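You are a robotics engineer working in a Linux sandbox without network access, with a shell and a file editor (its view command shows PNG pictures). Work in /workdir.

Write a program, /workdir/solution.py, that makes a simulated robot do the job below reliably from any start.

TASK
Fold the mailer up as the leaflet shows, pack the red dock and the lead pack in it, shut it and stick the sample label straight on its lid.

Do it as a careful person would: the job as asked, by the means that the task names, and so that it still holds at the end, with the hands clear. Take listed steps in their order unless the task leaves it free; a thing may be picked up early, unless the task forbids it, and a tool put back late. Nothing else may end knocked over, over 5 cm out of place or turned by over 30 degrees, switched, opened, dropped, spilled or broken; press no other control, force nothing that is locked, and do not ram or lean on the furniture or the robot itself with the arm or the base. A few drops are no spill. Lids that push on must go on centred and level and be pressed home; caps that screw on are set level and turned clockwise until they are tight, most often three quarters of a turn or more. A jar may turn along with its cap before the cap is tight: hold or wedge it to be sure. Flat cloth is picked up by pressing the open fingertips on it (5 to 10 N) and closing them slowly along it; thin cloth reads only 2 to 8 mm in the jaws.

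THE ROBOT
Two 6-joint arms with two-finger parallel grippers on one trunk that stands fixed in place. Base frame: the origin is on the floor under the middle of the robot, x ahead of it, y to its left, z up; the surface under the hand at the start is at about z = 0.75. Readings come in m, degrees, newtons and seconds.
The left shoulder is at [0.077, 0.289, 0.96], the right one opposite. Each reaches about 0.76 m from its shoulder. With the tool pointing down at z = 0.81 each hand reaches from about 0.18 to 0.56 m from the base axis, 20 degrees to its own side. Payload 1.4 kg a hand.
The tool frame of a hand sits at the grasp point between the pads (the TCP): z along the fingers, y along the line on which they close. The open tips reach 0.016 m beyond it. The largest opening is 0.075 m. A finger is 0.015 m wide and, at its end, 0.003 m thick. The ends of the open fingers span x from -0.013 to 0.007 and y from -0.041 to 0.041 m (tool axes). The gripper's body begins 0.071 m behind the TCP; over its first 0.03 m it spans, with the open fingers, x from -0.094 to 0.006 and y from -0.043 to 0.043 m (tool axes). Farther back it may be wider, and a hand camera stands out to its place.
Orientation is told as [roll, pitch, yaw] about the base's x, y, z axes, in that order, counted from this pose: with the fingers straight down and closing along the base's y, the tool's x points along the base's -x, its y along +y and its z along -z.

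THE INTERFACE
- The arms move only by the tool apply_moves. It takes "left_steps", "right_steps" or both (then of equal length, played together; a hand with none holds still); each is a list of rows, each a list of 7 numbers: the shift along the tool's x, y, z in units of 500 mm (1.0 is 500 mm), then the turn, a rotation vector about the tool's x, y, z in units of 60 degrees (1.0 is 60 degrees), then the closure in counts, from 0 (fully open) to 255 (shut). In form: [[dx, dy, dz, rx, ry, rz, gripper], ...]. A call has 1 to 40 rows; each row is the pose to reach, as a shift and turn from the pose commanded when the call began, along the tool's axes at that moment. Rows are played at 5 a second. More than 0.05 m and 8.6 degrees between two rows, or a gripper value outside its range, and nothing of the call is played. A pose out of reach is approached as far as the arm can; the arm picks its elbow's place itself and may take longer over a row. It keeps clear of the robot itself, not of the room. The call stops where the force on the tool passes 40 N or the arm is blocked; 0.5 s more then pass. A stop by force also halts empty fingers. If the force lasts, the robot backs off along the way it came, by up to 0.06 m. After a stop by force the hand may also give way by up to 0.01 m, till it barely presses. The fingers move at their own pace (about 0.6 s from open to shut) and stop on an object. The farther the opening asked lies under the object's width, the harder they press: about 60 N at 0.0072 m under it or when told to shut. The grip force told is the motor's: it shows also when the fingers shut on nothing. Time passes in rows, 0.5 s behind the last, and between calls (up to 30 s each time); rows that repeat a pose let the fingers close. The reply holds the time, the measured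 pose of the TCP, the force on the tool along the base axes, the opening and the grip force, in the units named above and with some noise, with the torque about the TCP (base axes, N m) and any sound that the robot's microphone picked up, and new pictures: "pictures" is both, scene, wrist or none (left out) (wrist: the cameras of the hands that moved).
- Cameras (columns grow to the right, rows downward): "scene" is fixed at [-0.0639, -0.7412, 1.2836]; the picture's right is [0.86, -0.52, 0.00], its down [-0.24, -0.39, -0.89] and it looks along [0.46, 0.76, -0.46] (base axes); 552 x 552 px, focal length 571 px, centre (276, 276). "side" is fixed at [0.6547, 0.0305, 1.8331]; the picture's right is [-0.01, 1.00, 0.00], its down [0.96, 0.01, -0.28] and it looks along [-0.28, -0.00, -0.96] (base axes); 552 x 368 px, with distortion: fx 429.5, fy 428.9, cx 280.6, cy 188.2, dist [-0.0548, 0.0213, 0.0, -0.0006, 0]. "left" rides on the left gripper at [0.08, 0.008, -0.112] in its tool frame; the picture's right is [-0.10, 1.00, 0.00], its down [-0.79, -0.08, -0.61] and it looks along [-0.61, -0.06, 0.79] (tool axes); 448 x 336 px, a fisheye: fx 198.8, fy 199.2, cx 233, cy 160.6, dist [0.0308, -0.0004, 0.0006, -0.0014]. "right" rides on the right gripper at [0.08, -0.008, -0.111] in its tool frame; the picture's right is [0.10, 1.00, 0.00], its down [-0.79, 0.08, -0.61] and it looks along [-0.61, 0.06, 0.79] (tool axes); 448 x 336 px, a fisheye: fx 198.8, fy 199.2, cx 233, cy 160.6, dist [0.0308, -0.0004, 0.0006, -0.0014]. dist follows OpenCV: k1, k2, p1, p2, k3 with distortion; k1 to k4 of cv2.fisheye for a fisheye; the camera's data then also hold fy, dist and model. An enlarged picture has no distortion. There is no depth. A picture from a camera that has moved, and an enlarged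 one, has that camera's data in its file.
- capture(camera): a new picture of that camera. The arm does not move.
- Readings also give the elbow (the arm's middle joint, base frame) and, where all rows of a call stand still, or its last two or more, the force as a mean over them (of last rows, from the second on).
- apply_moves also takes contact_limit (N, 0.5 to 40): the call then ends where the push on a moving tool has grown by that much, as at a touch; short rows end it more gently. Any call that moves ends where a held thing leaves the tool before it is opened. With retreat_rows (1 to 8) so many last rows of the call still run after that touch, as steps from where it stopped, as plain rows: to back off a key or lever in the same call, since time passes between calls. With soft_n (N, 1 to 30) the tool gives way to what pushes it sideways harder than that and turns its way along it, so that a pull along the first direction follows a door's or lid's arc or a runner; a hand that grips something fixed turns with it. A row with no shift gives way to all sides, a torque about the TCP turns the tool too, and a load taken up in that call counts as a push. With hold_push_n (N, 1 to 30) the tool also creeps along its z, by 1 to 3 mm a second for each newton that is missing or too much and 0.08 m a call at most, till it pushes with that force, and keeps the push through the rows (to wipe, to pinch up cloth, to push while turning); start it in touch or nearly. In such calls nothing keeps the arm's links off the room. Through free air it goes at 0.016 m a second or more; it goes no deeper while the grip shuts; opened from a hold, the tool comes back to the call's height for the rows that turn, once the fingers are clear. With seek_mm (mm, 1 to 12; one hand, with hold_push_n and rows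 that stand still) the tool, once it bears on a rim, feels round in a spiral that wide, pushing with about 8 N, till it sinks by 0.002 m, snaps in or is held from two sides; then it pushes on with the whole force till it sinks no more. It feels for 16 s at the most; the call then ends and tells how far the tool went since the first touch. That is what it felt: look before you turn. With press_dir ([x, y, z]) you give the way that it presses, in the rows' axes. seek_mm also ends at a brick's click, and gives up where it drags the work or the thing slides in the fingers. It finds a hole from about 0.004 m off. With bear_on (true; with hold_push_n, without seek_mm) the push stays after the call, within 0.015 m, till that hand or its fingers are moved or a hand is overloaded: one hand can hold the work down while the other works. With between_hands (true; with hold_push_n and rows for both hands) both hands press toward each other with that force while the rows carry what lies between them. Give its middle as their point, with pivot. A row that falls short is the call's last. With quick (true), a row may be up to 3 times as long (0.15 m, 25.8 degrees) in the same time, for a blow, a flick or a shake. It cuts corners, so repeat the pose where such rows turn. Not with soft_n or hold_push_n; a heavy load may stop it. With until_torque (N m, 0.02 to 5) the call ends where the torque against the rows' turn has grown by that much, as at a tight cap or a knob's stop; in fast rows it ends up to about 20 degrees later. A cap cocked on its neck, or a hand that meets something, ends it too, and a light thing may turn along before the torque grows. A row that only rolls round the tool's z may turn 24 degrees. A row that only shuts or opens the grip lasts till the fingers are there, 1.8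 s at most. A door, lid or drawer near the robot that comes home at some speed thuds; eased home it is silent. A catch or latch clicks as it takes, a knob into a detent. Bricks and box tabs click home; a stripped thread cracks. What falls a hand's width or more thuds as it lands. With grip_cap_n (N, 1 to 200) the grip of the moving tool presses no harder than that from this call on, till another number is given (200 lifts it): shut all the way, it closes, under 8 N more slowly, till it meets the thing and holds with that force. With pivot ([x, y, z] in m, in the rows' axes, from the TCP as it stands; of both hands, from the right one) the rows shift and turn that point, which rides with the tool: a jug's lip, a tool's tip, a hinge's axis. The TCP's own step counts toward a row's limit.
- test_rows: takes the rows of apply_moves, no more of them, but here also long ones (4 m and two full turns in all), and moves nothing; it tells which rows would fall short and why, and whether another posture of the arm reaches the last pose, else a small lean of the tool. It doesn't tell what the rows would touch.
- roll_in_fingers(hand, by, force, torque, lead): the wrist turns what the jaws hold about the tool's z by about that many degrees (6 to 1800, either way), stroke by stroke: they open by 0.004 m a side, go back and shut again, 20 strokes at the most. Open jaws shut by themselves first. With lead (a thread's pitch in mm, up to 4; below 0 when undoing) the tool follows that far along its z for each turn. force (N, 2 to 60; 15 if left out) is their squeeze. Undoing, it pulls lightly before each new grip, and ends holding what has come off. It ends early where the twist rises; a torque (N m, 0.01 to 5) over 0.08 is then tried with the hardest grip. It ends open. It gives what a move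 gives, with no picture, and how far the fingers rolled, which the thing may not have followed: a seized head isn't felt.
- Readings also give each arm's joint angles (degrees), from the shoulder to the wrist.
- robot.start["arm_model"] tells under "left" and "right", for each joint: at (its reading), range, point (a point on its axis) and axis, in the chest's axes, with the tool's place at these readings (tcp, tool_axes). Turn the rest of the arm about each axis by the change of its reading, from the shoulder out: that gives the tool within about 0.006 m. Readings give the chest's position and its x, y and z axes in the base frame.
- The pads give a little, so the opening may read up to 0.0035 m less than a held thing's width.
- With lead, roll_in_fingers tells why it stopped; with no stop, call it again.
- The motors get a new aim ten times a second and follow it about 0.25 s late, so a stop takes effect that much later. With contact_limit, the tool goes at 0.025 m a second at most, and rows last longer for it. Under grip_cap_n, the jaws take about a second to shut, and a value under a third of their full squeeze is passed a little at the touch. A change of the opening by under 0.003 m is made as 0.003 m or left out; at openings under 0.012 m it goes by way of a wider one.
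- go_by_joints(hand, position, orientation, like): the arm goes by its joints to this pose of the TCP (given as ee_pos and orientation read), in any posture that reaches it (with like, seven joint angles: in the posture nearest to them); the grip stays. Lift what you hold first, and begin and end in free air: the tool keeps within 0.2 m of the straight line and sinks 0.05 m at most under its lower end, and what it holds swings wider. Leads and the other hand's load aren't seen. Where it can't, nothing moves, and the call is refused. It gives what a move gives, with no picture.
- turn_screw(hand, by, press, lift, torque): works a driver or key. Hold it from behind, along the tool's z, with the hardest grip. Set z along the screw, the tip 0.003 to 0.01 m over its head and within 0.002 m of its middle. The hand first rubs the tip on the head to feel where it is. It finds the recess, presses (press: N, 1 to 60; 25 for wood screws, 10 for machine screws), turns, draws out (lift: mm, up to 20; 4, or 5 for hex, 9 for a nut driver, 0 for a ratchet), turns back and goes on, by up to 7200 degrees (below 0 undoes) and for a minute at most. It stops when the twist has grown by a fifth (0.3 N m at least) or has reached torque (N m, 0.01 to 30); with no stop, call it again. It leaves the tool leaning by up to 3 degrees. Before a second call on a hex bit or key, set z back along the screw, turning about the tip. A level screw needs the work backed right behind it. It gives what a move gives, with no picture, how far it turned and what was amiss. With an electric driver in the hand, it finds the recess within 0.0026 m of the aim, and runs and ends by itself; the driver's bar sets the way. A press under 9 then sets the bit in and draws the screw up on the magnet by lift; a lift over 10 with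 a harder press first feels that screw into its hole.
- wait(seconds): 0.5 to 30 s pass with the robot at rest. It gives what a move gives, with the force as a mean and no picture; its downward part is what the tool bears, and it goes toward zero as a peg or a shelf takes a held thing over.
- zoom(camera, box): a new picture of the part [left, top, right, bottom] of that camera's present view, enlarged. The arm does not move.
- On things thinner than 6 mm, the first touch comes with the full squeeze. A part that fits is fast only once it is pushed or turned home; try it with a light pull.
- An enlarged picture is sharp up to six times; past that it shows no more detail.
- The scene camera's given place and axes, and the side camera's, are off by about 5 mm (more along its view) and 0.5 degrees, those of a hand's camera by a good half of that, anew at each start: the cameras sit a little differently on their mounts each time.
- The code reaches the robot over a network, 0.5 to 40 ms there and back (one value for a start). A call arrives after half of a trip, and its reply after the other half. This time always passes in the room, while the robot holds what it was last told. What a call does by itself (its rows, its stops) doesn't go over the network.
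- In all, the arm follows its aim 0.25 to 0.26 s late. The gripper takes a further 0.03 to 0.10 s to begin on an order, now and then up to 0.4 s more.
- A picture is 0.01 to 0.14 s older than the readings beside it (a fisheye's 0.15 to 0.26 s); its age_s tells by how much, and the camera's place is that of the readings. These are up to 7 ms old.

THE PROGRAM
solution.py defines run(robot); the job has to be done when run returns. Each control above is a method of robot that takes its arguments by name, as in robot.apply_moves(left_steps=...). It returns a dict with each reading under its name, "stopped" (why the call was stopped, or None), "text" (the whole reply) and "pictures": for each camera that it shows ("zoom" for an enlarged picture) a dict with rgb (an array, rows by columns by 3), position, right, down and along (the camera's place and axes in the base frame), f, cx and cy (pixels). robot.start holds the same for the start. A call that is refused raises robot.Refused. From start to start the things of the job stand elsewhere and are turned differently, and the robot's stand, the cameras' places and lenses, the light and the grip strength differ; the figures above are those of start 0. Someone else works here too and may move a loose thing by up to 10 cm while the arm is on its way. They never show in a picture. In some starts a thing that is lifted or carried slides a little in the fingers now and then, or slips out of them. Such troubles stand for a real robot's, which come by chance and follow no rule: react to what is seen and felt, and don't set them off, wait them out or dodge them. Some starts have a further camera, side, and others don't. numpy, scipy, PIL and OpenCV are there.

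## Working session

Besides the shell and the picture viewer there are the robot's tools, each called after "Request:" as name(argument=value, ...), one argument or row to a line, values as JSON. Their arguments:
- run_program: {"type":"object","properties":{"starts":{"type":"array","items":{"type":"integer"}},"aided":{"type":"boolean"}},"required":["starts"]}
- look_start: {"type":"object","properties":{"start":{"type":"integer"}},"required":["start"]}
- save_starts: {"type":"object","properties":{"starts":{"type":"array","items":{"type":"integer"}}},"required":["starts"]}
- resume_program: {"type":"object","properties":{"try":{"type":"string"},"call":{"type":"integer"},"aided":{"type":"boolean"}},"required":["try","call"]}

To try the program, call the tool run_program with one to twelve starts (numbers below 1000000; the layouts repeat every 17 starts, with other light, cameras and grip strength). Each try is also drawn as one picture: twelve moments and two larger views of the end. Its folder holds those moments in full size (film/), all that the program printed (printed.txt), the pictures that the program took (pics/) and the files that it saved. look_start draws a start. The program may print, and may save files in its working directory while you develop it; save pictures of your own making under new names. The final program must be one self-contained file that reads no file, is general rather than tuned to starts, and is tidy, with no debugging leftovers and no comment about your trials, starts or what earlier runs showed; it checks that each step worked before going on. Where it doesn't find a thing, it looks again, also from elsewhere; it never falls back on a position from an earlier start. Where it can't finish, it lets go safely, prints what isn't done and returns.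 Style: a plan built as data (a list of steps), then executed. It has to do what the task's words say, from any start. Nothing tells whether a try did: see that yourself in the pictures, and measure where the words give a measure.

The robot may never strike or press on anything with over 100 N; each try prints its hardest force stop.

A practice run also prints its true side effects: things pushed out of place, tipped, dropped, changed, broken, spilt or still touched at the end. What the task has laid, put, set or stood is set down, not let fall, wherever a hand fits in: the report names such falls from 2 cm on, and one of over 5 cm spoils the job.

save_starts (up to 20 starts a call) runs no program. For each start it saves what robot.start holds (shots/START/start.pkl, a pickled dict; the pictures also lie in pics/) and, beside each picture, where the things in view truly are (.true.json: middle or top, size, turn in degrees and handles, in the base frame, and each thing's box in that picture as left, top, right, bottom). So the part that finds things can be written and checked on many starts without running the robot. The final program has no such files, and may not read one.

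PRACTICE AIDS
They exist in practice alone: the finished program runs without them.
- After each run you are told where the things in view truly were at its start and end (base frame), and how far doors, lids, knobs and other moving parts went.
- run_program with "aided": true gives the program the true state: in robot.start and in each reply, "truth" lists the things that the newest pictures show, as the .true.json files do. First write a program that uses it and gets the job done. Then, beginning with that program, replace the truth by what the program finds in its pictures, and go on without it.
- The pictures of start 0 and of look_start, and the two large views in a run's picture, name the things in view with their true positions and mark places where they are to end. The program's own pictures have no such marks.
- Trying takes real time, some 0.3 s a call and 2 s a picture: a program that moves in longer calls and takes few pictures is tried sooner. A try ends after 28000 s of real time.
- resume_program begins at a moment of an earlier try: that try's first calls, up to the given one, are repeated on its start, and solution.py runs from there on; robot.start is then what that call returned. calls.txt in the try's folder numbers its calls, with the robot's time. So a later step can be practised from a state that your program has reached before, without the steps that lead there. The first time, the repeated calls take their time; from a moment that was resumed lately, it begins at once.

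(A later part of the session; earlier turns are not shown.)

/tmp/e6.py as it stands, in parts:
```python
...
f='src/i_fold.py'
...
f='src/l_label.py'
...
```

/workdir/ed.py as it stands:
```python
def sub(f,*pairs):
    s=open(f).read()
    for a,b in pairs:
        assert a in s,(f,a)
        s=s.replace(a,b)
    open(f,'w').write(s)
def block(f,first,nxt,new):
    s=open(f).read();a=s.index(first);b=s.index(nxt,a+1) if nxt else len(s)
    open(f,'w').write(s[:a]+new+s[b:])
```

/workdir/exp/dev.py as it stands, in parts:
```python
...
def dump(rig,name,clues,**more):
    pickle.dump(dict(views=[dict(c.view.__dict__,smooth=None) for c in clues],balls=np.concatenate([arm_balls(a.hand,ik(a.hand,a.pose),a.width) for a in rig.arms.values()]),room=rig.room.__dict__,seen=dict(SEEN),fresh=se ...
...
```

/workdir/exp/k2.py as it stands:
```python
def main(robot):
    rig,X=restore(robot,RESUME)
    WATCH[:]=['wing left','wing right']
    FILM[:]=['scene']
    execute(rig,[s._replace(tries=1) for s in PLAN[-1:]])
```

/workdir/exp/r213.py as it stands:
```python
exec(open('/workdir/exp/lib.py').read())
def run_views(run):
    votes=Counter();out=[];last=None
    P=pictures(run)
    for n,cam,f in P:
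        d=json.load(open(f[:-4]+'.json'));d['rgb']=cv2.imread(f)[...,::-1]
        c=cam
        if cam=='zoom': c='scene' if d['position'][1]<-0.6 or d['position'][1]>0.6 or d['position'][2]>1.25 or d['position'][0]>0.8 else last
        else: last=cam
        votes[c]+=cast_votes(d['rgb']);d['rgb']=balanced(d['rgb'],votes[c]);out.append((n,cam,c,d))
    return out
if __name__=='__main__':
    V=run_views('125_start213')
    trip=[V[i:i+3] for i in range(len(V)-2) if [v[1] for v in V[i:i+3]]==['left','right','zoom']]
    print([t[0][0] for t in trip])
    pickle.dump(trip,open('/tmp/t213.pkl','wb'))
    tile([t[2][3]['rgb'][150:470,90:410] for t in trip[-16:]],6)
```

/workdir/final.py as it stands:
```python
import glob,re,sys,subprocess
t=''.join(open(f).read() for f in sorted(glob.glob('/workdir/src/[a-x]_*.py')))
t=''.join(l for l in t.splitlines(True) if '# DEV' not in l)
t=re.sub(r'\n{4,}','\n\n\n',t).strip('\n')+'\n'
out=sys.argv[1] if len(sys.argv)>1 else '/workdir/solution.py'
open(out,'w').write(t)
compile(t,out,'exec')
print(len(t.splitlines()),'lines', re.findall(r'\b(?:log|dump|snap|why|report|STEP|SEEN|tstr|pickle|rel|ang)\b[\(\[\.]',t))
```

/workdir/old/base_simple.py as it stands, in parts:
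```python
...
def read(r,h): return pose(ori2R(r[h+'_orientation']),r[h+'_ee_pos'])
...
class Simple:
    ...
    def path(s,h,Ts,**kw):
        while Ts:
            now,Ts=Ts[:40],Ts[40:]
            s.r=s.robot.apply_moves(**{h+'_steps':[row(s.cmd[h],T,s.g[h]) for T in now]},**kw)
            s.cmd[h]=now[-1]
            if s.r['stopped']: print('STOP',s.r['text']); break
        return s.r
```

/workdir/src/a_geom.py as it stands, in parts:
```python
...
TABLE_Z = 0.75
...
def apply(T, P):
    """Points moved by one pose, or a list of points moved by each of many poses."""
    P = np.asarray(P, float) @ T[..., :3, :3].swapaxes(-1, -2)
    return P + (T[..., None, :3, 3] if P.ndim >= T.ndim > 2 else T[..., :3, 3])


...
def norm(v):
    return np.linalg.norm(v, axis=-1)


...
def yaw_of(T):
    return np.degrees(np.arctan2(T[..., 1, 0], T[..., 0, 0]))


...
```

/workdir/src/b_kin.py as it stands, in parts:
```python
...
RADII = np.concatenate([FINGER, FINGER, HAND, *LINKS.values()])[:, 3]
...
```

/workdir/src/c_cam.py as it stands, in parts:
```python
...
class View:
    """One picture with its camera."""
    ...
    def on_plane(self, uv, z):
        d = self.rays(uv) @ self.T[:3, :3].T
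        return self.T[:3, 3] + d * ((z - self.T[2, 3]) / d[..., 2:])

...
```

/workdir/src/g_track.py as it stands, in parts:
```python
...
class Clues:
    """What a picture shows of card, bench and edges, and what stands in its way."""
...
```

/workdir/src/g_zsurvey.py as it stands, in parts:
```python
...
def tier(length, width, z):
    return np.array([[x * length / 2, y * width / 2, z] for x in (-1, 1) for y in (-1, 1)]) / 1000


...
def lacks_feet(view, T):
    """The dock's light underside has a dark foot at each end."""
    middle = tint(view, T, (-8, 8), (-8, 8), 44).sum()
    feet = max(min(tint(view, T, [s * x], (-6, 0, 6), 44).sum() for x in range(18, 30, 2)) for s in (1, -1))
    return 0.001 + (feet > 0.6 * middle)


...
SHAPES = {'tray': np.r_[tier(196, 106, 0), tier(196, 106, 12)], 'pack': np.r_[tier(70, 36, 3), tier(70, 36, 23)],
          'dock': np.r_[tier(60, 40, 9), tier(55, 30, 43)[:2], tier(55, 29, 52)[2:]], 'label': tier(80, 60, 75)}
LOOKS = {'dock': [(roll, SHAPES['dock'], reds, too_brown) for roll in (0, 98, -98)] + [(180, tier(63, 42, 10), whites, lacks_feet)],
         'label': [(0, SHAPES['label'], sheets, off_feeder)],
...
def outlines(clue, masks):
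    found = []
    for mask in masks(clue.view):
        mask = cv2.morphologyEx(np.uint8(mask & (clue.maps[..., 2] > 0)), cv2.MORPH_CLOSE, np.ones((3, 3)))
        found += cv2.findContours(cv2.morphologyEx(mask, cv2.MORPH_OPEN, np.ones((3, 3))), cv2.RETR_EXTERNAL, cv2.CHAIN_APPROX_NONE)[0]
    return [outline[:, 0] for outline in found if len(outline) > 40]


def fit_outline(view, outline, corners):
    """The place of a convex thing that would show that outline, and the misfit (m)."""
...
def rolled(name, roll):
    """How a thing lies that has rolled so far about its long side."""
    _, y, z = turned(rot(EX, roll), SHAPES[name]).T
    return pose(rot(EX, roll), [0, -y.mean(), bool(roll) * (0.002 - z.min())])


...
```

View /workdir/v/a.png

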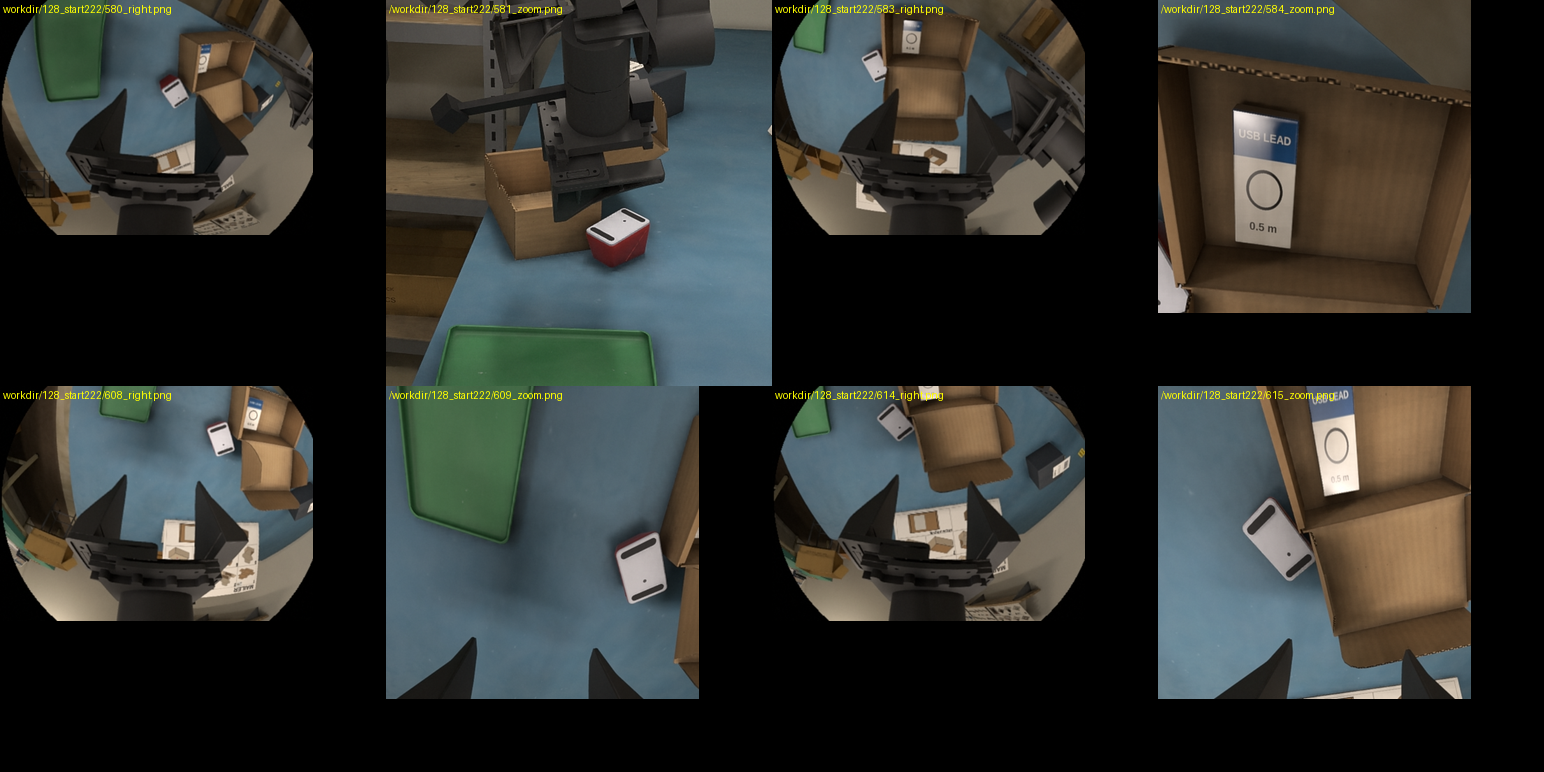

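```bash
cd /workdir && cat > /tmp/u222b.py <<'E'
__name__='x';exec(open('/workdir/exp/r213.py').read())
import os
if os.path.exists('/tmp/v222.pkl'): VV=pickle.load(open('/tmp/v222.pkl','rb'))
else:
    VV=[v for v in run_views('128_start222') if v[0] in (533,534,536,561,562,567,568)];pickle.dump(VV,open('/tmp/v222.pkl','wb'))
out=[];log=lambda *a:out.append(a[-1])
for L,W,z1,z2 in ((63,42,10,10),(63,42,14,5),(66,44,14,5),(60,40,14,5),(62,42,10,2),(60,40,10,2)):
    corners=apply(rolled('dock',180),np.r_[tier(L,W,z1)[:2],tier(L,W,z2)[2:]])
    print((L,W,z1,z2),end=': ')
    for n,cam,c,d in VV:
        V=View(d);cl=Clues(V,np.full((2*len(RADII),3),9.0),[]);best=(9,)
        for o in outlines(cl,whites):
            p=V.on_plane(o.mean(0),TABLE_Z+0.044)
            if norm(p[:2]-[0.488,-0.117])>0.05: continue
            T,m=fit_outline(V,o,corners)
            if T is not None: best=min(best,(round(m*1e3,1),round(norm(T[:3,3]-V.T[:3,3])/V.f[0]*1e3,1),round(float(lacks_feet(V,T)),3),round(float(yaw_of(T)))))
        print(n,*best,end=' | ')
    print()
E
time python3 /tmp/u222b.py
```

```text
(63, 42, 10, 10): 533 1.2 1.6 1.001 35 | 534 1.3 0.8 1.001 -136 | 536 1.7 1.8 1.001 -148 | 561 1.6 1.7 1.001 -55 | 562 1.3 1.1 0.001 36 | 567 1.7 1.6 0.001 32 | 568 1.3 1.0 0.001 32 | 
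(63, 42, 14, 5): 533 1.3 1.7 0.001 -145 | 534 1.5 0.8 1.001 38 | 536 1.4 1.8 0.001 33 | 561 1.6 1.7 0.001 35 | 562 0.9 1.1 0.001 35 | 567 1.5 1.6 0.001 33 | 568 1.0 1.0 0.001 34 | 
(66, 44, 14, 5): 533 0.8 1.7 0.001 34 | 534 1.3 0.8 0.001 37 | 536 1.1 1.8 0.001 33 | 561 0.7 1.7 0.001 35 | 562 0.2 1.1 0.001 34 | 567 1.3 1.6 0.001 -150 | 568 0.3 1.0 0.001 34 | 
(60, 40, 14, 5): 533 1.3 1.7 0.001 -145 | 534 1.9 0.8 0.001 36 | 536 1.5 1.7 1.001 34 | 561 1.5 1.7 1.001 -143 | 562 1.7 1.1 0.001 35 | 567 1.6 1.6 1.001 34 | 568 1.7 1.0 0.001 -151 | 
(62, 42, 10, 2): 533 1.3 1.6 1.001 33 | 534 1.4 0.8 1.001 38 | 536 1.4 1.8 0.001 33 | 561 1.5 1.7 1.001 -143 | 562 0.8 1.1 0.001 35 | 567 1.4 1.6 0.001 33 | 568 1.0 1.0 0.001 34 | 
(60, 40, 10, 2): 533 1.4 1.7 1.001 -145 | 534 1.9 0.8 1.001 37 | 536 1.5 1.7 1.001 34 | 561 1.5 1.7 1.001 -143 | 562 1.6 1.1 1.001 -144 | 567 1.5 1.6 1.001 34 | 568 1.6 1.0 0.001 34 | 
real	0m9.326s
user	0m9.135s
sys	0m0.384s
```

```bash
cd /workdir && cat dr.sh && sed -n 125,200p src/i_fold.py && sed -n 365,400p src/i_fold.py; tail -25 128_start220/printed.txt 2>/dev/null || ls runs | tail -5
```

```text
#!/bin/bash
# dr.sh exp ck : build and dry-run
./mk.sh $1 $2; rm -f /tmp/dry/log.txt; python3 dry.py $2; grep -v '^     \|offset\|^  key\|^why\|feel' /tmp/dry/log.txt | tail -${3:-12} | cut -c1-150
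        strokes.append(Stroke(arm, room.M, parts, ([side_lean * inward], [20 * inward, 12 * along, 8 * EZ]), ('bench', panel), slide, 0.04))
        strokes[-1].price[0], strokes[-1].kind = (0.03 + 0.3 * (gained < 0.003)) * (side_lean / 15) ** 2, (panel, *edge, s * (panel != 'front'))
    return strokes


def arc(creases, rest, peak, lift):
    """The moments of a scoop about creases that bend together. A flat panel is only kinked: friction alone carries its edge."""
    if rest < 2.8:
        return [(dict.fromkeys(creases, a), 0, max(3.0 + 0.085 * lift * a, 6), lift * a / 20) for a in (6, 13, 20, 27)]
    angles = [a for a in (14, 25, 40, 56, 72, 90) if rest + 4 < a < peak - 6] + [peak]
    return [(dict.fromkeys(creases, a), np.interp(a, [45, 90], [0, 10]), np.interp(a, [25, 60], [1.2 + lift, 0]),
             lift * min(1, (a - rest) / 26)) for a in angles]


def kinked_wings(rig):
    """The arms on whose side the wing has a kink, else both."""
    return [arm for arm in rig.arms.values() if rig.room.folds['wing ' + arm.hand] > 2.8] or list(rig.arms.values())


def wing_strokes(arm, room, peak=70):
    wing = 'wing ' + arm.hand
    return scooping(arm, room, wing, mm(174, arm.s * 128.1, 0), -arm.s * EY, arc([wing], room.folds[wing], peak, 1.7), [mm(3, 0, 0)])


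def scoop_wing(rig, arms):
    perform(rig, [stroke for arm in arms for stroke in wing_strokes(arm, rig.room)], holding(rig, (155, 15)))


def raise_front(rig, peak=90):
    """A flat edge needs an upright pad. Where that has no room, even nearer the middle, a wing is lifted first, as a handle to move the blank by."""
    room = rig.room
    moments = arc(['front'], room.folds['front'], peak, 2.8)
    side_lean = 15 if room.folds['front'] > 2.8 else 4 if 3 <= room.tried['raise the front wall'] < 7 else 7
    strokes, nearer = ([stroke for arm in rig.arms.values()
                        for stroke in scooping(arm, room, 'front', mm(-LID_X, arm.s * y, 0), EX, moments, [mm(0, play, 0)], side_lean + more)]
                       for y, play, more in ((36, 8, 0), (28, 3, 3)))
    if best_of(strokes, room).tight > 0.85 > best_of(nearer, room).tight:
        strokes = nearer
    try:
        perform(rig, strokes, holding(rig, (12, 0)))
    except NoRoom:
        scoop_wing(rig, kinked_wings(rig))


def lift_wing(rig):
    """Lifts the wing on the side that has more room for raising the back wall."""
    room, choices = rig.room, []
    if room.wing_arm:
        return scoop_wing(rig, [rig.arms[room.wing_arm]])
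    for arm in kinked_wings(rig):
        later = copy.copy(room)
        later.folds = {**room.folds, 'wing ' + arm.hand: 36}
        strokes = back_strokes(arm, later)
        M, lowest, staying = best_place(later, strokes, best_of(strokes, later).tight, [wing_strokes(arm, later)])
        better = lowest + 2 + 3 * room.carried < staying and room.carried < 2
        choices.append((lowest + 2 if better else staying, better, M, arm))
    _, better, M, arm = min(choices, key=lambda choice: choice[0])
    if better:
        carry(rig, M)
    else:
        room.wing_arm = arm.hand
        scoop_wing(rig, [arm])


def kink_side(rig, side):
    room, s, creases = rig.room, SIDE[side], ['top ' + side, 'inner ' + side]
    moments = [(dict(zip(creases, folds)), 0, push, lift) for folds, push, lift in [((6, 6), 5.6, 0.6), ((13, 13), 5.6, 1.1), ((15, 24), 6.2, 1.4), ((14, 40), 5.5, 1.2)]]
    strokes = [stroke for x in (-24, 24) for stroke in
               scooping(rig.arms[side], room, creases[1], mm(x, s * 211.6, 0), -s * EY, moments, [mm(3, 0, 0)])]
    perform(rig, strokes, holding(rig, (0, 15), (5, 20)))


def pinching(arm, room, panel, point, inward, moments, turn, ending=None, first=None, opening=0.024):
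    """The pads take a panel by its faces, from its edge, and lead it through the moments (folds, push, way).

    They meet it as if it had the first folds, and lead it on through the folds of the ending before they let go.
    fixtures, here, M = np.array([BODY['trunk'], *room.things.values()]), np.r_[room.M[:2, 3], yaw_of(room.M)], flat_pose(*places.T)

    def from_things(places):
        return slab_distances(fixtures, apply(flat_pose(*places.T), rim[None])).min((0, 2))
    near_here = 0.022 - from_things(here[None])[0]
    apart = np.min([from_things(places)] + [from_things(here + t * (places - here)) + max(near_here - 0.025 * t, 0) for t in (0.15, 0.3, 0.5, 0.75)], 0)
    off_bench, in_doubt = ((0.018 - (room.free_bench(apply(M, rim[None]), or_air) + 0.3 * rim[:, 2]).min(1)) / 0.005 for or_air in (False, True))
    lacking = [(0.022 - apart) / 0.008, (0.01 - apart) / 0.002, np.maximum(np.minimum(off_bench, 3), in_doubt),
               (0.025 - room.free_bench(apply(M, [feet])).min(1)) / 0.005, (np.maximum(from_shoulders(M), from_shoulders(M @ shift(held))) - 0.6) / 0.02]
    return (np.maximum(lacking, 0) ** 2).sum(0)


def shove_blank(rig):
    """A pad pushes a blank that lies out of one hand's reach toward that hand, by the end of a flap. Then it has to be found anew."""
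    room, arm, strokes = rig.room, nearest_arm(rig, rig.room.M), []
    inward = -arm.s * EY
    moves = shift(np.arange(0.03, 0.15, 0.005)[:, None] * (inward + 0.22 * EX))
    move = moves[(unease(room, np.c_[(room.M @ moves)[:, :2, 3], yaw_of(room.M @ moves)]) + 200 * from_shoulders(room.M @ moves)).argmin()]
    for camera in (EX, -EX):
        axes = pointing(0.06 * inward - EZ, camera)

        def at(outside, height, **more):
            return key(mm(18, arm.s * (211.6 + outside), height), axes, SCOOP_GAP, finger=-np.sign(axes[:, 1] @ inward), half=PAD, **more)
        parts = ([at(8, 45), at(8, 8, step=0.012)], [at(8, 0, push=-2 * EZ, step=0.002, feel=[EZ])],
                 [at(0, 0, push=2.5 * (inward - EZ), moved=D, step=0.004) for D in (np.eye(4), move)], [at(8, 0, moved=move), at(8, 45, moved=move)])
        strokes.append(Stroke(arm, room.M, parts, ([8 * inward, 15 * EZ], ()), ('bench',)))
    play_alone(rig, best_of(strokes, room))
    log('   shoved', move[:2, 3], tstr(rig.reply))  # DEV
    room.M = None


def best_place(room, strokes, tight, also=(), leeway=1.0, held=NO_PUSH):
    """Where the mailer lies free and one of the strokes has room, and also one of each further list, near where both hands work at ease.

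    Gives that place, its cost, and the cost of staying so tight."""
    middle, scale = [*room.middle, 0], leeway * np.array([0.04, 0.05, 8])
128_start223
128_start224
128_start229
128_start230
128_start231
```

```bash
cd /workdir && PYTHONPATH=. python3 - <<'E'
from ed import *
sub('src/g_zsurvey.py',
("    return 0.001 + (feet > 0.6 * middle)","    return 0.0005 + (feet > 0.6 * middle)"),
("LOOKS = {'dock': [(roll, SHAPES['dock'], reds, too_brown) for roll in (0, 98, -98)] + [(180, tier(63, 42, 10), whites, lacks_feet)],",
 "DOCK_UNDERSIDE = np.r_[tier(66, 44, 14)[:2], tier(66, 44, 5)[2:]]\nLOOKS = {'dock': [(roll, SHAPES['dock'], reds, too_brown) for roll in (0, 98, -98)] + [(180, DOCK_UNDERSIDE, whites, lacks_feet)],"))
E
cat exp/k1.py; cat mk.sh; tail -30 runs/128_start220/printed.txt | cut -c1-160; nproc
```

```text
def main(robot):
    rig=restore(robot,RESUME)[0] if RESUME else Rig(Counted(robot))
    WATCH[:]=['front','back','wing left','wing right'];TMAX[0]=2600;FILM[:]=[];FILMED[:]=['shut','roll in the right']
    execute(rig,PLAN)
    clear_hands(rig);rig.wait(5);log('END',tstr(rig.reply),[(t['name'],t['centre'],t['yaw']) for t in rig.reply.get('truth',[]) if 'label' in t['name']])
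#!/bin/bash
# ./mk.sh exp/x.py [RUN@call] : library + dev helpers + experiment
cd /workdir; cat src/[a-x]_*.py exp/dev.py $1 > solution.py; echo "RESUME='$2'" >> solution.py; python3 -m py_compile solution.py
While trying to raise the front wall: there is no room for both hands.
While trying to raise the front wall: there is no room for both hands.
While trying to raise the front wall: there is no room for both hands.
While trying to raise the front wall: there is no room for both hands.
While trying to raise the front wall: there is no room for both hands.
While trying to raise the front wall: there is no room for both hands.
While trying to raise the front wall: there is no room for both hands.
While trying to raise the front wall: there is no room for both hands.
While trying to raise the front wall: there is no room for both hands.
While trying to raise the front wall: there is no room for both hands.
While trying to raise the front wall: there is no room for both hands.
While trying to raise the front wall: there is no room for both hands.
Stopped: no try to raise the front wall worked. Not done: raise the front wall, set the front wall upright, lift a wing, raise the back wall, fold in the left b
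2
```

```bash
cd /workdir && (time ./dr.sh exp/k1.py 120_start186@75) 2>&1 | tail -16; sed 's/TMAX\[0\]=2600/TMAX[0]=230/' exp/k1.py > exp/k2.py; ./mk.sh exp/k2.py
```

```text
## shut the lid
   plan left 0.0 [-0. -0.]
== @616 t891 q0.00/0 back=89 BEL=90 BER=90 front=89 FEL=90 FER=90 IL=90 IR=90 lid=90 OL=90 OR=90 TL=90 TR=90 tuck=88 WL=92 WR=92 M 402 210 10
## stick the label on
   plan left (-1, -15, 0) 0.06 [0.7]
   close [0. 0.] -0.0
   plan left 0.22 [-0.1] 0.03 [ 0.5 -0.4  1.   0.1  0.2]
== @637 t935 q0.00/0 back=89 BEL=90 BER=90 front=89 FEL=90 FER=90 IL=90 IR=90 lid=90 OL=90 OR=90 TL=90 TR=90 tuck=88 WL=92 WR=92 M 402 210 10
## press the label down
   plan left 0.0 [0. 0. 0.]
== @648 t983 q0.00/0 back=89 BEL=90 BER=90 front=89 FEL=90 FER=90 IL=90 IR=90 lid=90 OL=90 OR=90 TL=90 TR=90 tuck=88 WL=92 WR=92 M 402 210 10
END  M=None []

real	2m10.247s
user	2m7.847s
sys	0m2.575s
```

Request:
run_program(
  starts=[220,254],
  aided=true,
)

```text
start 220: the program ran to its end; ended at 231 s after 161 calls; force stops 0; side effects: none; picture: runs/129_start220/film.png
truly, at the start (base frame, m): mailer middle [0.261, 0.347, 0.751], turned -59.0 degrees; red dock middle [0.66, 0.186, 0.778], turned 50.0 degrees; mailer inside top [0.264, 0.349, 0.752], turned -59.0 degrees; lead pack middle [0.591, 0.249, 0.764], turned 44.0 degrees; sample label middle [0.047, 0.607, 0.825], turned -32.0 degrees; mailer back wall middle [0.332, 0.389, 0.751], turned to -0.0 degrees (shut 90.0, open 0.0); mailer left back ear middle [0.279, 0.475, 0.751], turned to 0.0 degrees (shut 90.0, open 0.0); mailer left outer wall middle [0.203, 0.444, 0.751], turned to -0.0 degrees (shut 90.0, open 0.0); mailer right back ear middle [0.383, 0.302, 0.751], turned to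 0.0 degrees (shut 90.0, open 0.0); mailer lid middle [0.403, 0.431, 0.751], turned to -0.0 degrees (shut 90.0, open 0.0); mailer front wall middle [0.19, 0.304, 0.751], turned to 0.0 degrees (shut 90.0, open 0.0); mailer right outer wall middle [0.319, 0.25, 0.751], turned to -0.0 degrees (shut 90.0, open 0.0); mailer left wall top middle [0.186, 0.473, 0.751], turned to -0.0 degrees (shut 90.0, open 0.0); mailer left lid wing middle [0.354, 0.514, 0.751], turned to 0.0 degrees (shut 90.0, open 0.0); mailer left front ear middle [0.14, 0.391, 0.751], turned to -0.0 degrees (shut 90.0, open 0.0); mailer right lid wing middle [0.453, 0.349, 0.751], turned to 0.0 degrees (shut 90.0, open 0.0)
truly, at the end (base frame, m): mailer middle [0.314, 0.281, 0.751], turned -56.0 degrees; red dock middle [0.66, 0.186, 0.778], turned 50.0 degrees; mailer inside top [0.318, 0.284, 0.752], turned -56.0 degrees; lead pack middle [0.591, 0.249, 0.764], turned 44.0 degrees; sample label middle [0.047, 0.607, 0.825], turned -32.0 degrees; mailer right front ear middle [0.327, 0.168, 0.781], turned to -0.7 degrees (shut 90.0, open 0.0); mailer left inner wall middle [0.213, 0.431, 0.751], turned to -0.0 degrees (shut 90.0, open 0.0); mailer left wall top middle [0.232, 0.403, 0.751], turned to 0.0 degrees (shut 90.0, open 0.0); mailer left front ear middle [0.214, 0.335, 0.781], turned to -0.7 degrees (shut 90.0, open 0.0); mailer left outer wall middle [0.251, 0.375, 0.751], turned to 0.0 degrees (shut 90.0, open 0.0); mailer right wall top middle [0.397, 0.159, 0.751], turned to -0.0 degrees (shut 90.0, open 0.0); mailer left back ear middle [0.325, 0.41, 0.751], turned to 0.0 degrees (shut 90.0, open 0.0); mailer right inner wall middle [0.416, 0.132, 0.751], turned to -0.0 degrees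 (shut 90.0, open 0.0); mailer right outer wall middle [0.378, 0.188, 0.751], turned to 0.0 degrees (shut 90.0, open 0.0); mailer front wall middle [0.27, 0.252, 0.783], turned to 86.4 degrees (shut 90.0, open 0.0); mailer left lid wing middle [0.397, 0.454, 0.751], turned to 0.0 degrees (shut 90.0, open 0.0)
truly, parts that move: mailer back wall turns from 90 (shut) to 0 (open) degrees: -0 at the start, -0 to -0 on the way, 0 at the end; mailer left back ear turns from 90 (shut) to 0 (open) degrees: 0 at the start, 0 to 0 on the way, 0 at the end; mailer left outer wall turns from 90 (shut) to 0 (open) degrees: -0 at the start, -0 to -0 on the way, 0 at the end; mailer right back ear turns from 90 (shut) to 0 (open) degrees: 0 at the start, 0 to 0 on the way, 0 at the end; mailer lid turns from 90 (shut) to 0 (open) degrees: -0 at the start, -0 to -0 on the way, -0 at the end; mailer front wall turns from 90 (shut) to 0 (open) degrees: 0 at the start, 0 to 144.8 on the way, 86.4 at the end; mailer right outer wall turns from 90 (shut) to 0 (open) degrees: -0 at the start, -0 to -0 on the way, 0 at the end; mailer left wall top turns from 90 (shut) to 0 (open) degrees: -0 at the start, -0 to -0 on the way, 0 at the end

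start 254: the program ran to its end; ended at 275 s after 175 calls; force stops 0; side effects: none; picture: runs/129_start254/film.png
truly, at the start (base frame, m): mailer middle [0.261, 0.347, 0.751], turned -59.0 degrees; red dock middle [0.66, 0.186, 0.778], turned 50.0 degrees; mailer inside top [0.264, 0.349, 0.752], turned -59.0 degrees; lead pack middle [0.591, 0.249, 0.764], turned 44.0 degrees; sample label middle [0.047, 0.607, 0.825], turned -32.0 degrees; mailer front wall middle [0.19, 0.304, 0.751], turned to 0.0 degrees (shut 90.0, open 0.0); mailer right front ear middle [0.243, 0.218, 0.751], turned to -0.0 degrees (shut 90.0, open 0.0); mailer left front ear middle [0.14, 0.391, 0.751], turned to -0.0 degrees (shut 90.0, open 0.0); mailer right outer wall middle [0.319, 0.25, 0.751], turned to -0.0 degrees (shut 90.0, open 0.0); mailer back wall middle [0.332, 0.389, 0.751], turned to -0.0 degrees (shut 90.0, open 0.0); mailer left outer wall middle [0.203, 0.444, 0.751], turned to -0.0 degrees (shut 90.0, open 0.0); mailer right wall top middle [0.337, 0.22, 0.751], turned to -0.0 degrees (shut 90.0, open 0.0); mailer right back ear middle [0.383, 0.302, 0.751], turned to 0.0 degrees (shut 90.0, open 0.0); mailer left wall top middle [0.186, 0.473, 0.751], turned to -0.0 degrees (shut 90.0, open 0.0); mailer left back ear middle [0.279, 0.475, 0.751], turned to 0.0 degrees (shut 90.0, open 0.0); mailer right inner wall middle [0.354, 0.191, 0.751], turned to -0.0 degrees (shut 90.0, open 0.0)
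truly, at the end (base frame, m): mailer middle [0.299, 0.33, 0.751], turned -61.0 degrees; red dock middle [0.66, 0.186, 0.778], turned 50.0 degrees; mailer inside top [0.303, 0.332, 0.752], turned -61.0 degrees; lead pack middle [0.591, 0.249, 0.764], turned 44.0 degrees; sample label middle [0.047, 0.607, 0.825], turned -32.0 degrees; mailer right front ear middle [0.301, 0.216, 0.781], turned to -0.8 degrees (shut 90.0, open 0.0); mailer left inner wall middle [0.211, 0.488, 0.751], turned to -0.0 degrees (shut 90.0, open 0.0); mailer left wall top middle [0.228, 0.459, 0.751], turned to 0.0 degrees (shut 90.0, open 0.0); mailer left front ear middle [0.203, 0.392, 0.781], turned to -0.8 degrees (shut 90.0, open 0.0); mailer left outer wall middle [0.244, 0.429, 0.751], turned to 0.0 degrees (shut 90.0, open 0.0); mailer right wall top middle [0.371, 0.201, 0.751], turned to -0.0 degrees (shut 90.0, open 0.0); mailer right inner wall middle [0.387, 0.172, 0.751], turned to -0.0 degrees (shut 90.0, open 0.0); mailer right outer wall middle [0.354, 0.231, 0.751], turned to 0.0 degrees (shut 90.0, open 0.0); mailer left back ear middle [0.321, 0.458, 0.751], turned to 0.2 degrees (shut 90.0, open 0.0); mailer front wall middle [0.252, 0.304, 0.782], turned to 84.5 degrees (shut 90.0, open 0.0); mailer right back ear middle [0.419, 0.282, 0.751], turned to 0.4 degrees (shut 90.0, open 0.0)
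truly, parts that move: mailer front wall turns from 90 (shut) to 0 (open) degrees: 0 at the start, 0 to 141.6 on the way, 84.5 at the end; mailer right front ear turns from 90 (shut) to 0 (open) degrees: -0 at the start, -7.3 to -0 on the way, -0.8 at the end; mailer left front ear turns from 90 (shut) to 0 (open) degrees: -0 at the start, -7.3 to -0 on the way, -0.8 at the end; mailer right outer wall turns from 90 (shut) to 0 (open) degrees: -0 at the start, -0 to 0.2 on the way, 0 at the end; mailer back wall turns from 90 (shut) to 0 (open) degrees: -0 at the start, -0 to 0.9 on the way, -0 at the end; mailer left outer wall turns from 90 (shut) to 0 (open) degrees: -0 at the start, -0 to 0.1 on the way, 0 at the end; mailer right wall top turns from 90 (shut) to 0 (open) degrees: -0 at the start, -0 to -0 on the way, -0 at the end; mailer right back ear turns from 90 (shut) to 0 (open) degrees: 0 at the start, 0 to 0.4 on the way, 0.4 at the end
While trying to raise the front wall: the right hand lost its way.
```

```bash
cd /workdir; for r in 129_start220 129_start254; do grep -v '^     \|offset\|^  key\|^why\|feel' runs/$r/log.txt | grep '##\|plan\|shoved\|==\|While\|Trouble\|lost' | cut -c1-130 | head -32; echo; done; python3 final.py; python3 unused.py solution.py; rm -rf old/src_130; cp -r src old/src_130; grep -c DEV solution.py; wc -l solution.py
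```

```text
## find the blank
## push the blank within reach
   plan left 0.09 [-0.9 -1.6]
   shoved [ 0.016 -0.075]  M=([0.314, 0.282, 0.751], 34.0, 0)
## find the blank
## raise the front wall
   plan right 0 0.41 [ 2.2  0.7 -0.  -0.4 -2.2] 0.32 [-0.6  0.9 -0.5  1.  -0. ]
== @107 t136 q0.61/1 front=7 FEL=2 M 305 287 36
## raise the front wall
   plan right 0 0.28 [ 1.5  0.7 -0.3 -0.1 -0.5] 0.32 [-0.8  0.6 -0.6  0.2  0.7]
== @128 t166 q0.63/1 front=32 M 305 286 36
## raise the front wall
   plan right 0 0.11 [ 1.2  0.6 -0.6 -0.  -0.3] 0.11 [-0.1  1.2 -0.3  0.9  0.4]
== @144 t192 q0.62/1 front=50 M 305 287 36
## set the front wall upright
   plan right 0 0.0 [ 0.3 -0.6  0.3 -0.2 -0.1  0.2 -0.4] 0.0 [-0.5  0.7 -0.2  0.  -0.1]

## find the blank
## push the blank within reach
   plan left 0.09 [-0.9 -1.6]
   shoved [ 0.016 -0.075]  M=([0.312, 0.285, 0.751], 32.0, 0)
## find the blank
## raise the front wall
   plan right 0 0.47 [ 2.5  0.9  0.2 -0.3 -2. ] 0.0 [-0.6  1.  -0.3  0.6  0.7]
== @101 t127 q0.59/1 front=6 M 304 289 34
## raise the front wall
   plan right 0 0.14 [ 1.6  0.4 -0.5  0.2 -1. ] 0.0 [-0.7  0.8 -0.4  0.8  0. ]
TROUBLE the right hand lost its way
== @120 t157 q0.59/1 front=35 M 304 289 34
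## set the front wall upright
   plan right 0 0.06 [ 0.1 -0.7  1.   0.5 -0.1  0.4 -0.9] 0.09 [-0.2  0.4 -0.3  0.4 -0.2]
== @136 t197 q0.61/1 front=82 M 303 290 34
## lift a wing
   plan right 0.02 [2.1]
== @148 t226 q0.62/1 front=78 M 288 335 31
## set the front wall upright
   plan right 0 0.0 [ 0.3 -0.1  0.1  0.5 -0.2  0.3 -0.5] 0.0 [-0.4  1.1 -0.   0.4  0.1]

2900 lines ['log(', 'log(', 'log(']
unused global run 2895
attrs never read []
undefined set()
longest 170
0
2900 solution.py
```

```bash
cd /workdir && python3 final.py && grep -c 'DEV\|RESUME\|truth' solution.py; python3 -m py_compile solution.py && tail -8 solution.py
```

```text
2900 lines ['log(', 'log(', 'log(']
0


def run(robot):
    rig = Rig(robot)
    try:
        execute(rig, PLAN)
    finally:
        clear_hands(rig)
```

Request:
run_program(
  starts=[232,233,234,235,236,237,238,239,240,241,242,243],
)

```text
start 232: the program ran to its end; ended at 1354 s after 712 calls; force stops 0; side effects: none; picture: runs/130_start232/film.png
truly, at the start (base frame, m): mailer middle [0.299, -0.054, 0.751], turned -118.0 degrees; red dock middle [0.29, -0.374, 0.778], turned -72.0 degrees; mailer inside top [0.303, -0.056, 0.752], turned -118.0 degrees; lead pack middle [0.38, -0.35, 0.764], turned -78.0 degrees; sample label middle [0.424, 0.238, 0.825], turned -80.0 degrees; mailer left front ear middle [0.276, 0.073, 0.751], turned to -0.0 degrees (shut 90.0, open 0.0); mailer front wall middle [0.227, -0.015, 0.751], turned to 0.0 degrees (shut 90.0, open 0.0); sample tray middle [0.333, -0.362, 0.756], turned -75.0 degrees; mailer left outer wall middle [0.353, 0.045, 0.751], turned to -0.0 degrees (shut 90.0, open 0.0); mailer right back ear middle [0.323, -0.182, 0.751],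 turned to 0.0 degrees (shut 90.0, open 0.0); mailer left wall top middle [0.369, 0.075, 0.751], turned to -0.0 degrees (shut 90.0, open 0.0); mailer right lid wing middle [0.399, -0.218, 0.751], turned to 0.0 degrees (shut 90.0, open 0.0); mailer right inner wall middle [0.214, -0.214, 0.751], turned to -0.0 degrees (shut 90.0, open 0.0); mailer right wall top middle [0.23, -0.184, 0.751], turned to -0.0 degrees (shut 90.0, open 0.0); mailer left inner wall middle [0.385, 0.105, 0.751], turned to -0.0 degrees (shut 90.0, open 0.0); mailer right outer wall middle [0.246, -0.154, 0.751], turned to -0.0 degrees (shut 90.0, open 0.0)
truly, at the end (base frame, m): mailer middle [0.372, -0.023, 0.751], turned -91.0 degrees; red dock middle [0.382, 0.005, 0.776], turned -91.0 degrees; mailer inside top [0.376, -0.023, 0.752], turned -91.0 degrees; lead pack middle [0.376, -0.046, 0.762], turned -91.0 degrees; sample label middle [0.37, -0.044, 0.814], turned -91.0 degrees; sample tray middle [0.333, -0.362, 0.756], turned -75.0 degrees; mailer right wall top middle [0.371, -0.101, 0.815], turned to 90.9 degrees (shut 90.0, open 0.0); label feeder middle [0.466, 0.246, 0.787], turned -80.0 degrees; mailer right front ear middle [0.342, -0.101, 0.782], turned to 89.5 degrees (shut 90.0, open 0.0); mailer right outer wall middle [0.371, -0.104, 0.783], turned to 89.6 degrees (shut 90.0, open 0.0); mailer right inner wall middle [0.371, -0.098, 0.784], turned to 88.5 degrees (shut 90.0, open 0.0); mailer right lid wing middle [0.371, -0.093, 0.789], turned to 96.0 degrees (shut 90.0, open 0.0); mailer left wall top middle [0.373, 0.056, 0.815], turned to 94.9 degrees (shut 90.0, open 0.0); mailer left front ear middle [0.344, 0.057, 0.782], turned to 89.5 degrees (shut 90.0,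 open 0.0); mailer left outer wall middle [0.373, 0.058, 0.783], turned to 89.6 degrees (shut 90.0, open 0.0); mailer left inner wall middle [0.373, 0.053, 0.783], turned to 84.5 degrees (shut 90.0, open 0.0)
truly, parts that move: mailer left front ear turns from 90 (shut) to 0 (open) degrees: -0 at the start, -7.8 to 148.7 on the way, 89.5 at the end; mailer front wall turns from 90 (shut) to 0 (open) degrees: 0 at the start, 0 to 141.9 on the way, 89.4 at the end; mailer left outer wall turns from 90 (shut) to 0 (open) degrees: -0 at the start, -0 to 90.4 on the way, 89.6 at the end; mailer right back ear turns from 90 (shut) to 0 (open) degrees: 0 at the start, -28.9 to 148.7 on the way, 89.5 at the end; mailer left wall top turns from 90 (shut) to 0 (open) degrees: -0 at the start, -0.5 to 96.2 on the way, 94.9 at the end; mailer right lid wing turns from 90 (shut) to 0 (open) degrees: 0 at the start, 0 to 170.5 on the way, 96 at the end; mailer right inner wall turns from 90 (shut) to 0 (open) degrees: -0 at the start, -0 to 133.5 on the way, 88.5 at the end; mailer right wall top turns from 90 (shut) to 0 (open) degrees: -0 at the start, -1.7 to 91.2 on the way, 90.9 at the end
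While trying to raise the front wall: the left hand lost its way.

start 233: the program ran to its end; ended at 1178 s after 625 calls; force stops 0; side effects: none; picture: runs/130_start233/film.png
truly, at the start (base frame, m): mailer middle [0.405, 0.094, 0.751], turned -108.0 degrees; red dock middle [0.565, -0.184, 0.778], turned 82.0 degrees; mailer inside top [0.409, 0.093, 0.752], turned -108.0 degrees; lead pack middle [0.474, -0.165, 0.764], turned 76.0 degrees; sample label middle [0.412, 0.49, 0.825], turned -84.0 degrees; mailer left front ear middle [0.36, 0.215, 0.751], turned to -0.0 degrees (shut 90.0, open 0.0); mailer front wall middle [0.327, 0.12, 0.751], turned to 0.0 degrees (shut 90.0, open 0.0); mailer left outer wall middle [0.441, 0.201, 0.751], turned to -0.0 degrees (shut 90.0, open 0.0); mailer left wall top middle [0.451, 0.234, 0.751], turned to -0.0 degrees (shut 90.0, open 0.0); mailer left inner wall middle [0.462, 0.266, 0.751], turned to -0.0 degrees (shut 90.0, open 0.0); mailer right front ear middle [0.297, 0.024, 0.751], turned to -0.0 degrees (shut 90.0, open 0.0); mailer left back ear middle [0.514, 0.164, 0.751], turned to 0.0 degrees (shut 90.0, open 0.0); mailer back wall middle [0.484, 0.068, 0.751], turned to -0.0 degrees (shut 90.0, open 0.0); mailer right outer wall middle [0.37, -0.014, 0.751], turned to -0.0 degrees (shut 90.0, open 0.0); mailer right wall top middle [0.359, -0.046, 0.751], turned to -0.0 degrees (shut 90.0, open 0.0); label feeder middle [0.455, 0.494, 0.787], turned -84.0 degrees
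truly, at the end (base frame, m): mailer middle [0.353, 0.033, 0.751], turned -83.0 degrees; red dock middle [0.353, 0.059, 0.776], turned 100.0 degrees; lead pack middle [0.356, 0.004, 0.762], turned 96.0 degrees; sample label middle [0.354, 0.012, 0.814], turned -82.0 degrees; mailer left wall top middle [0.343, 0.111, 0.815], turned to 90.3 degrees (shut 90.0, open 0.0); mailer left front ear middle [0.314, 0.107, 0.782], turned to 89.4 degrees (shut 90.0, open 0.0); mailer left outer wall middle [0.343, 0.113, 0.783], turned to 89.6 degrees (shut 90.0, open 0.0); mailer left inner wall middle [0.343, 0.108, 0.784], turned to 89.1 degrees (shut 90.0, open 0.0); mailer left lid wing middle [0.345, 0.102, 0.789], turned to 96.5 degrees (shut 90.0, open 0.0); mailer left back ear middle [0.371, 0.114, 0.781], turned to 89.5 degrees (shut 90.0, open 0.0); mailer right wall top middle [0.363, -0.045, 0.815], turned to 95.0 degrees (shut 90.0, open 0.0); mailer right front ear middle [0.335, -0.049, 0.782], turned to 89.5 degrees (shut 90.0, open 0.0); mailer right outer wall middle [0.364, -0.048, 0.783], turned to 89.6 degrees (shut 90.0, open 0.0); mailer right inner wall middle [0.363, -0.043, 0.783], turned to 84.3 degrees (shut 90.0, open 0.0); mailer right lid wing middle [0.363, -0.037, 0.789], turned to 94.0 degrees (shut 90.0, open 0.0); mailer right back ear middle [0.391, -0.042, 0.781], turned to 89.5 degrees (shut 90.0, open 0.0)
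truly, parts that move: mailer left front ear turns from 90 (shut) to 0 (open) degrees: -0 at the start, -21.5 to 145.9 on the way, 89.4 at the end; mailer front wall turns from 90 (shut) to 0 (open) degrees: 0 at the start, 0 to 147.1 on the way, 89.4 at the end; mailer left outer wall turns from 90 (shut) to 0 (open) degrees: -0 at the start, -0 to 90.4 on the way, 89.6 at the end; mailer left wall top turns from 90 (shut) to 0 (open) degrees: -0 at the start, -0 to 90.6 on the way, 90.3 at the end; mailer left inner wall turns from 90 (shut) to 0 (open) degrees: -0 at the start, -0 to 137.5 on the way, 89.1 at the end; mailer right front ear turns from 90 (shut) to 0 (open) degrees: -0 at the start, -21.5 to 154.2 on the way, 89.5 at the end; mailer left back ear turns from 90 (shut) to 0 (open) degrees: 0 at the start, -27.7 to 146 on the way, 89.5 at the end; mailer back wall turns from 90 (shut) to 0 (open) degrees: -0 at the start, -0 to 150.4 on the way, 90.9 at the end

start 234: the program ran to its end; ended at 1153 s after 618 calls; force stops 0; side effects: none; picture: runs/130_start234/film.png
truly, at the start (base frame, m): mailer middle [0.408, 0.088, 0.751], turned -99.0 degrees; red dock middle [0.361, -0.295, 0.778], turned -69.0 degrees; mailer inside top [0.412, 0.087, 0.752], turned -99.0 degrees; lead pack middle [0.449, -0.267, 0.764], turned -75.0 degrees; sample label middle [0.302, 0.393, 0.825], turned -52.0 degrees; mailer front wall middle [0.326, 0.102, 0.751], turned to 0.0 degrees (shut 90.0, open 0.0); mailer left front ear middle [0.344, 0.201, 0.751], turned to -0.0 degrees (shut 90.0, open 0.0); mailer right front ear middle [0.311, 0.002, 0.751], turned to -0.0 degrees (shut 90.0, open 0.0); mailer left outer wall middle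 [0.426, 0.2, 0.751], turned to -0.0 degrees (shut 90.0, open 0.0); mailer right inner wall middle [0.378, -0.09, 0.751], turned to -0.0 degrees (shut 90.0, open 0.0); mailer left wall top middle [0.432, 0.233, 0.751], turned to -0.0 degrees (shut 90.0, open 0.0); mailer right wall top middle [0.384, -0.057, 0.751], turned to -0.0 degrees (shut 90.0, open 0.0); mailer right outer wall middle [0.389, -0.023, 0.751], turned to -0.0 degrees (shut 90.0, open 0.0); mailer left inner wall middle [0.438, 0.266, 0.751], turned to -0.0 degrees (shut 90.0, open 0.0); mailer back wall middle [0.49, 0.074, 0.751], turned to -0.0 degrees (shut 90.0, open 0.0); mailer left back ear middle [0.505, 0.174, 0.751], turned to 0.0 degrees (shut 90.0, open 0.0)
truly, at the end (base frame, m): mailer middle [0.397, 0.004, 0.751], turned -94.0 degrees; red dock middle [0.404, 0.028, 0.776], turned -95.0 degrees; mailer inside top [0.401, 0.003, 0.752], turned -94.0 degrees; lead pack middle [0.397, -0.022, 0.762], turned -95.0 degrees; sample label middle [0.398, -0.02, 0.814], turned -94.0 degrees; label feeder middle [0.335, 0.419, 0.787], turned -52.0 degrees; sample tray middle [0.404, -0.282, 0.756], turned -72.0 degrees; mailer right wall top middle [0.391, -0.075, 0.815], turned to 94.9 degrees (shut 90.0, open 0.0); mailer right front ear middle [0.362, -0.073, 0.782], turned to 89.5 degrees (shut 90.0, open 0.0); mailer left wall top middle [0.403, 0.082, 0.815], turned to 90.5 degrees (shut 90.0, open 0.0); mailer right outer wall middle [0.391, -0.077, 0.783], turned to 89.6 degrees (shut 90.0, open 0.0); mailer right inner wall middle [0.391, -0.072, 0.783], turned to 84.4 degrees (shut 90.0, open 0.0); mailer left front ear middle [0.375, 0.084, 0.782], turned to 89.5 degrees (shut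 90.0, open 0.0); mailer right lid wing middle [0.393, -0.066, 0.789], turned to 95.9 degrees (shut 90.0, open 0.0); mailer right back ear middle [0.419, -0.077, 0.781], turned to 89.5 degrees (shut 90.0, open 0.0); mailer left outer wall middle [0.404, 0.084, 0.783], turned to 89.6 degrees (shut 90.0, open 0.0)
truly, parts that move: mailer front wall turns from 90 (shut) to 0 (open) degrees: 0 at the start, 0 to 143.6 on the way, 89.4 at the end; mailer left front ear turns from 90 (shut) to 0 (open) degrees: -0 at the start, -11.2 to 148.5 on the way, 89.5 at the end; mailer right front ear turns from 90 (shut) to 0 (open) degrees: -0 at the start, -11.2 to 152.5 on the way, 89.5 at the end; mailer left outer wall turns from 90 (shut) to 0 (open) degrees: -0 at the start, -0 to 90.4 on the way, 89.6 at the end; mailer right inner wall turns from 90 (shut) to 0 (open) degrees: -0 at the start, -0 to 132.4 on the way, 84.4 at the end; mailer left wall top turns from 90 (shut) to 0 (open) degrees: -0 at the start, -0 to 90.9 on the way, 90.5 at the end; mailer right wall top turns from 90 (shut) to 0 (open) degrees: -0 at the start, -0 to 96.3 on the way, 94.9 at the end; mailer right outer wall turns from 90 (shut) to 0 (open) degrees: -0 at the start, -0 to 91 on the way, 89.6 at the end

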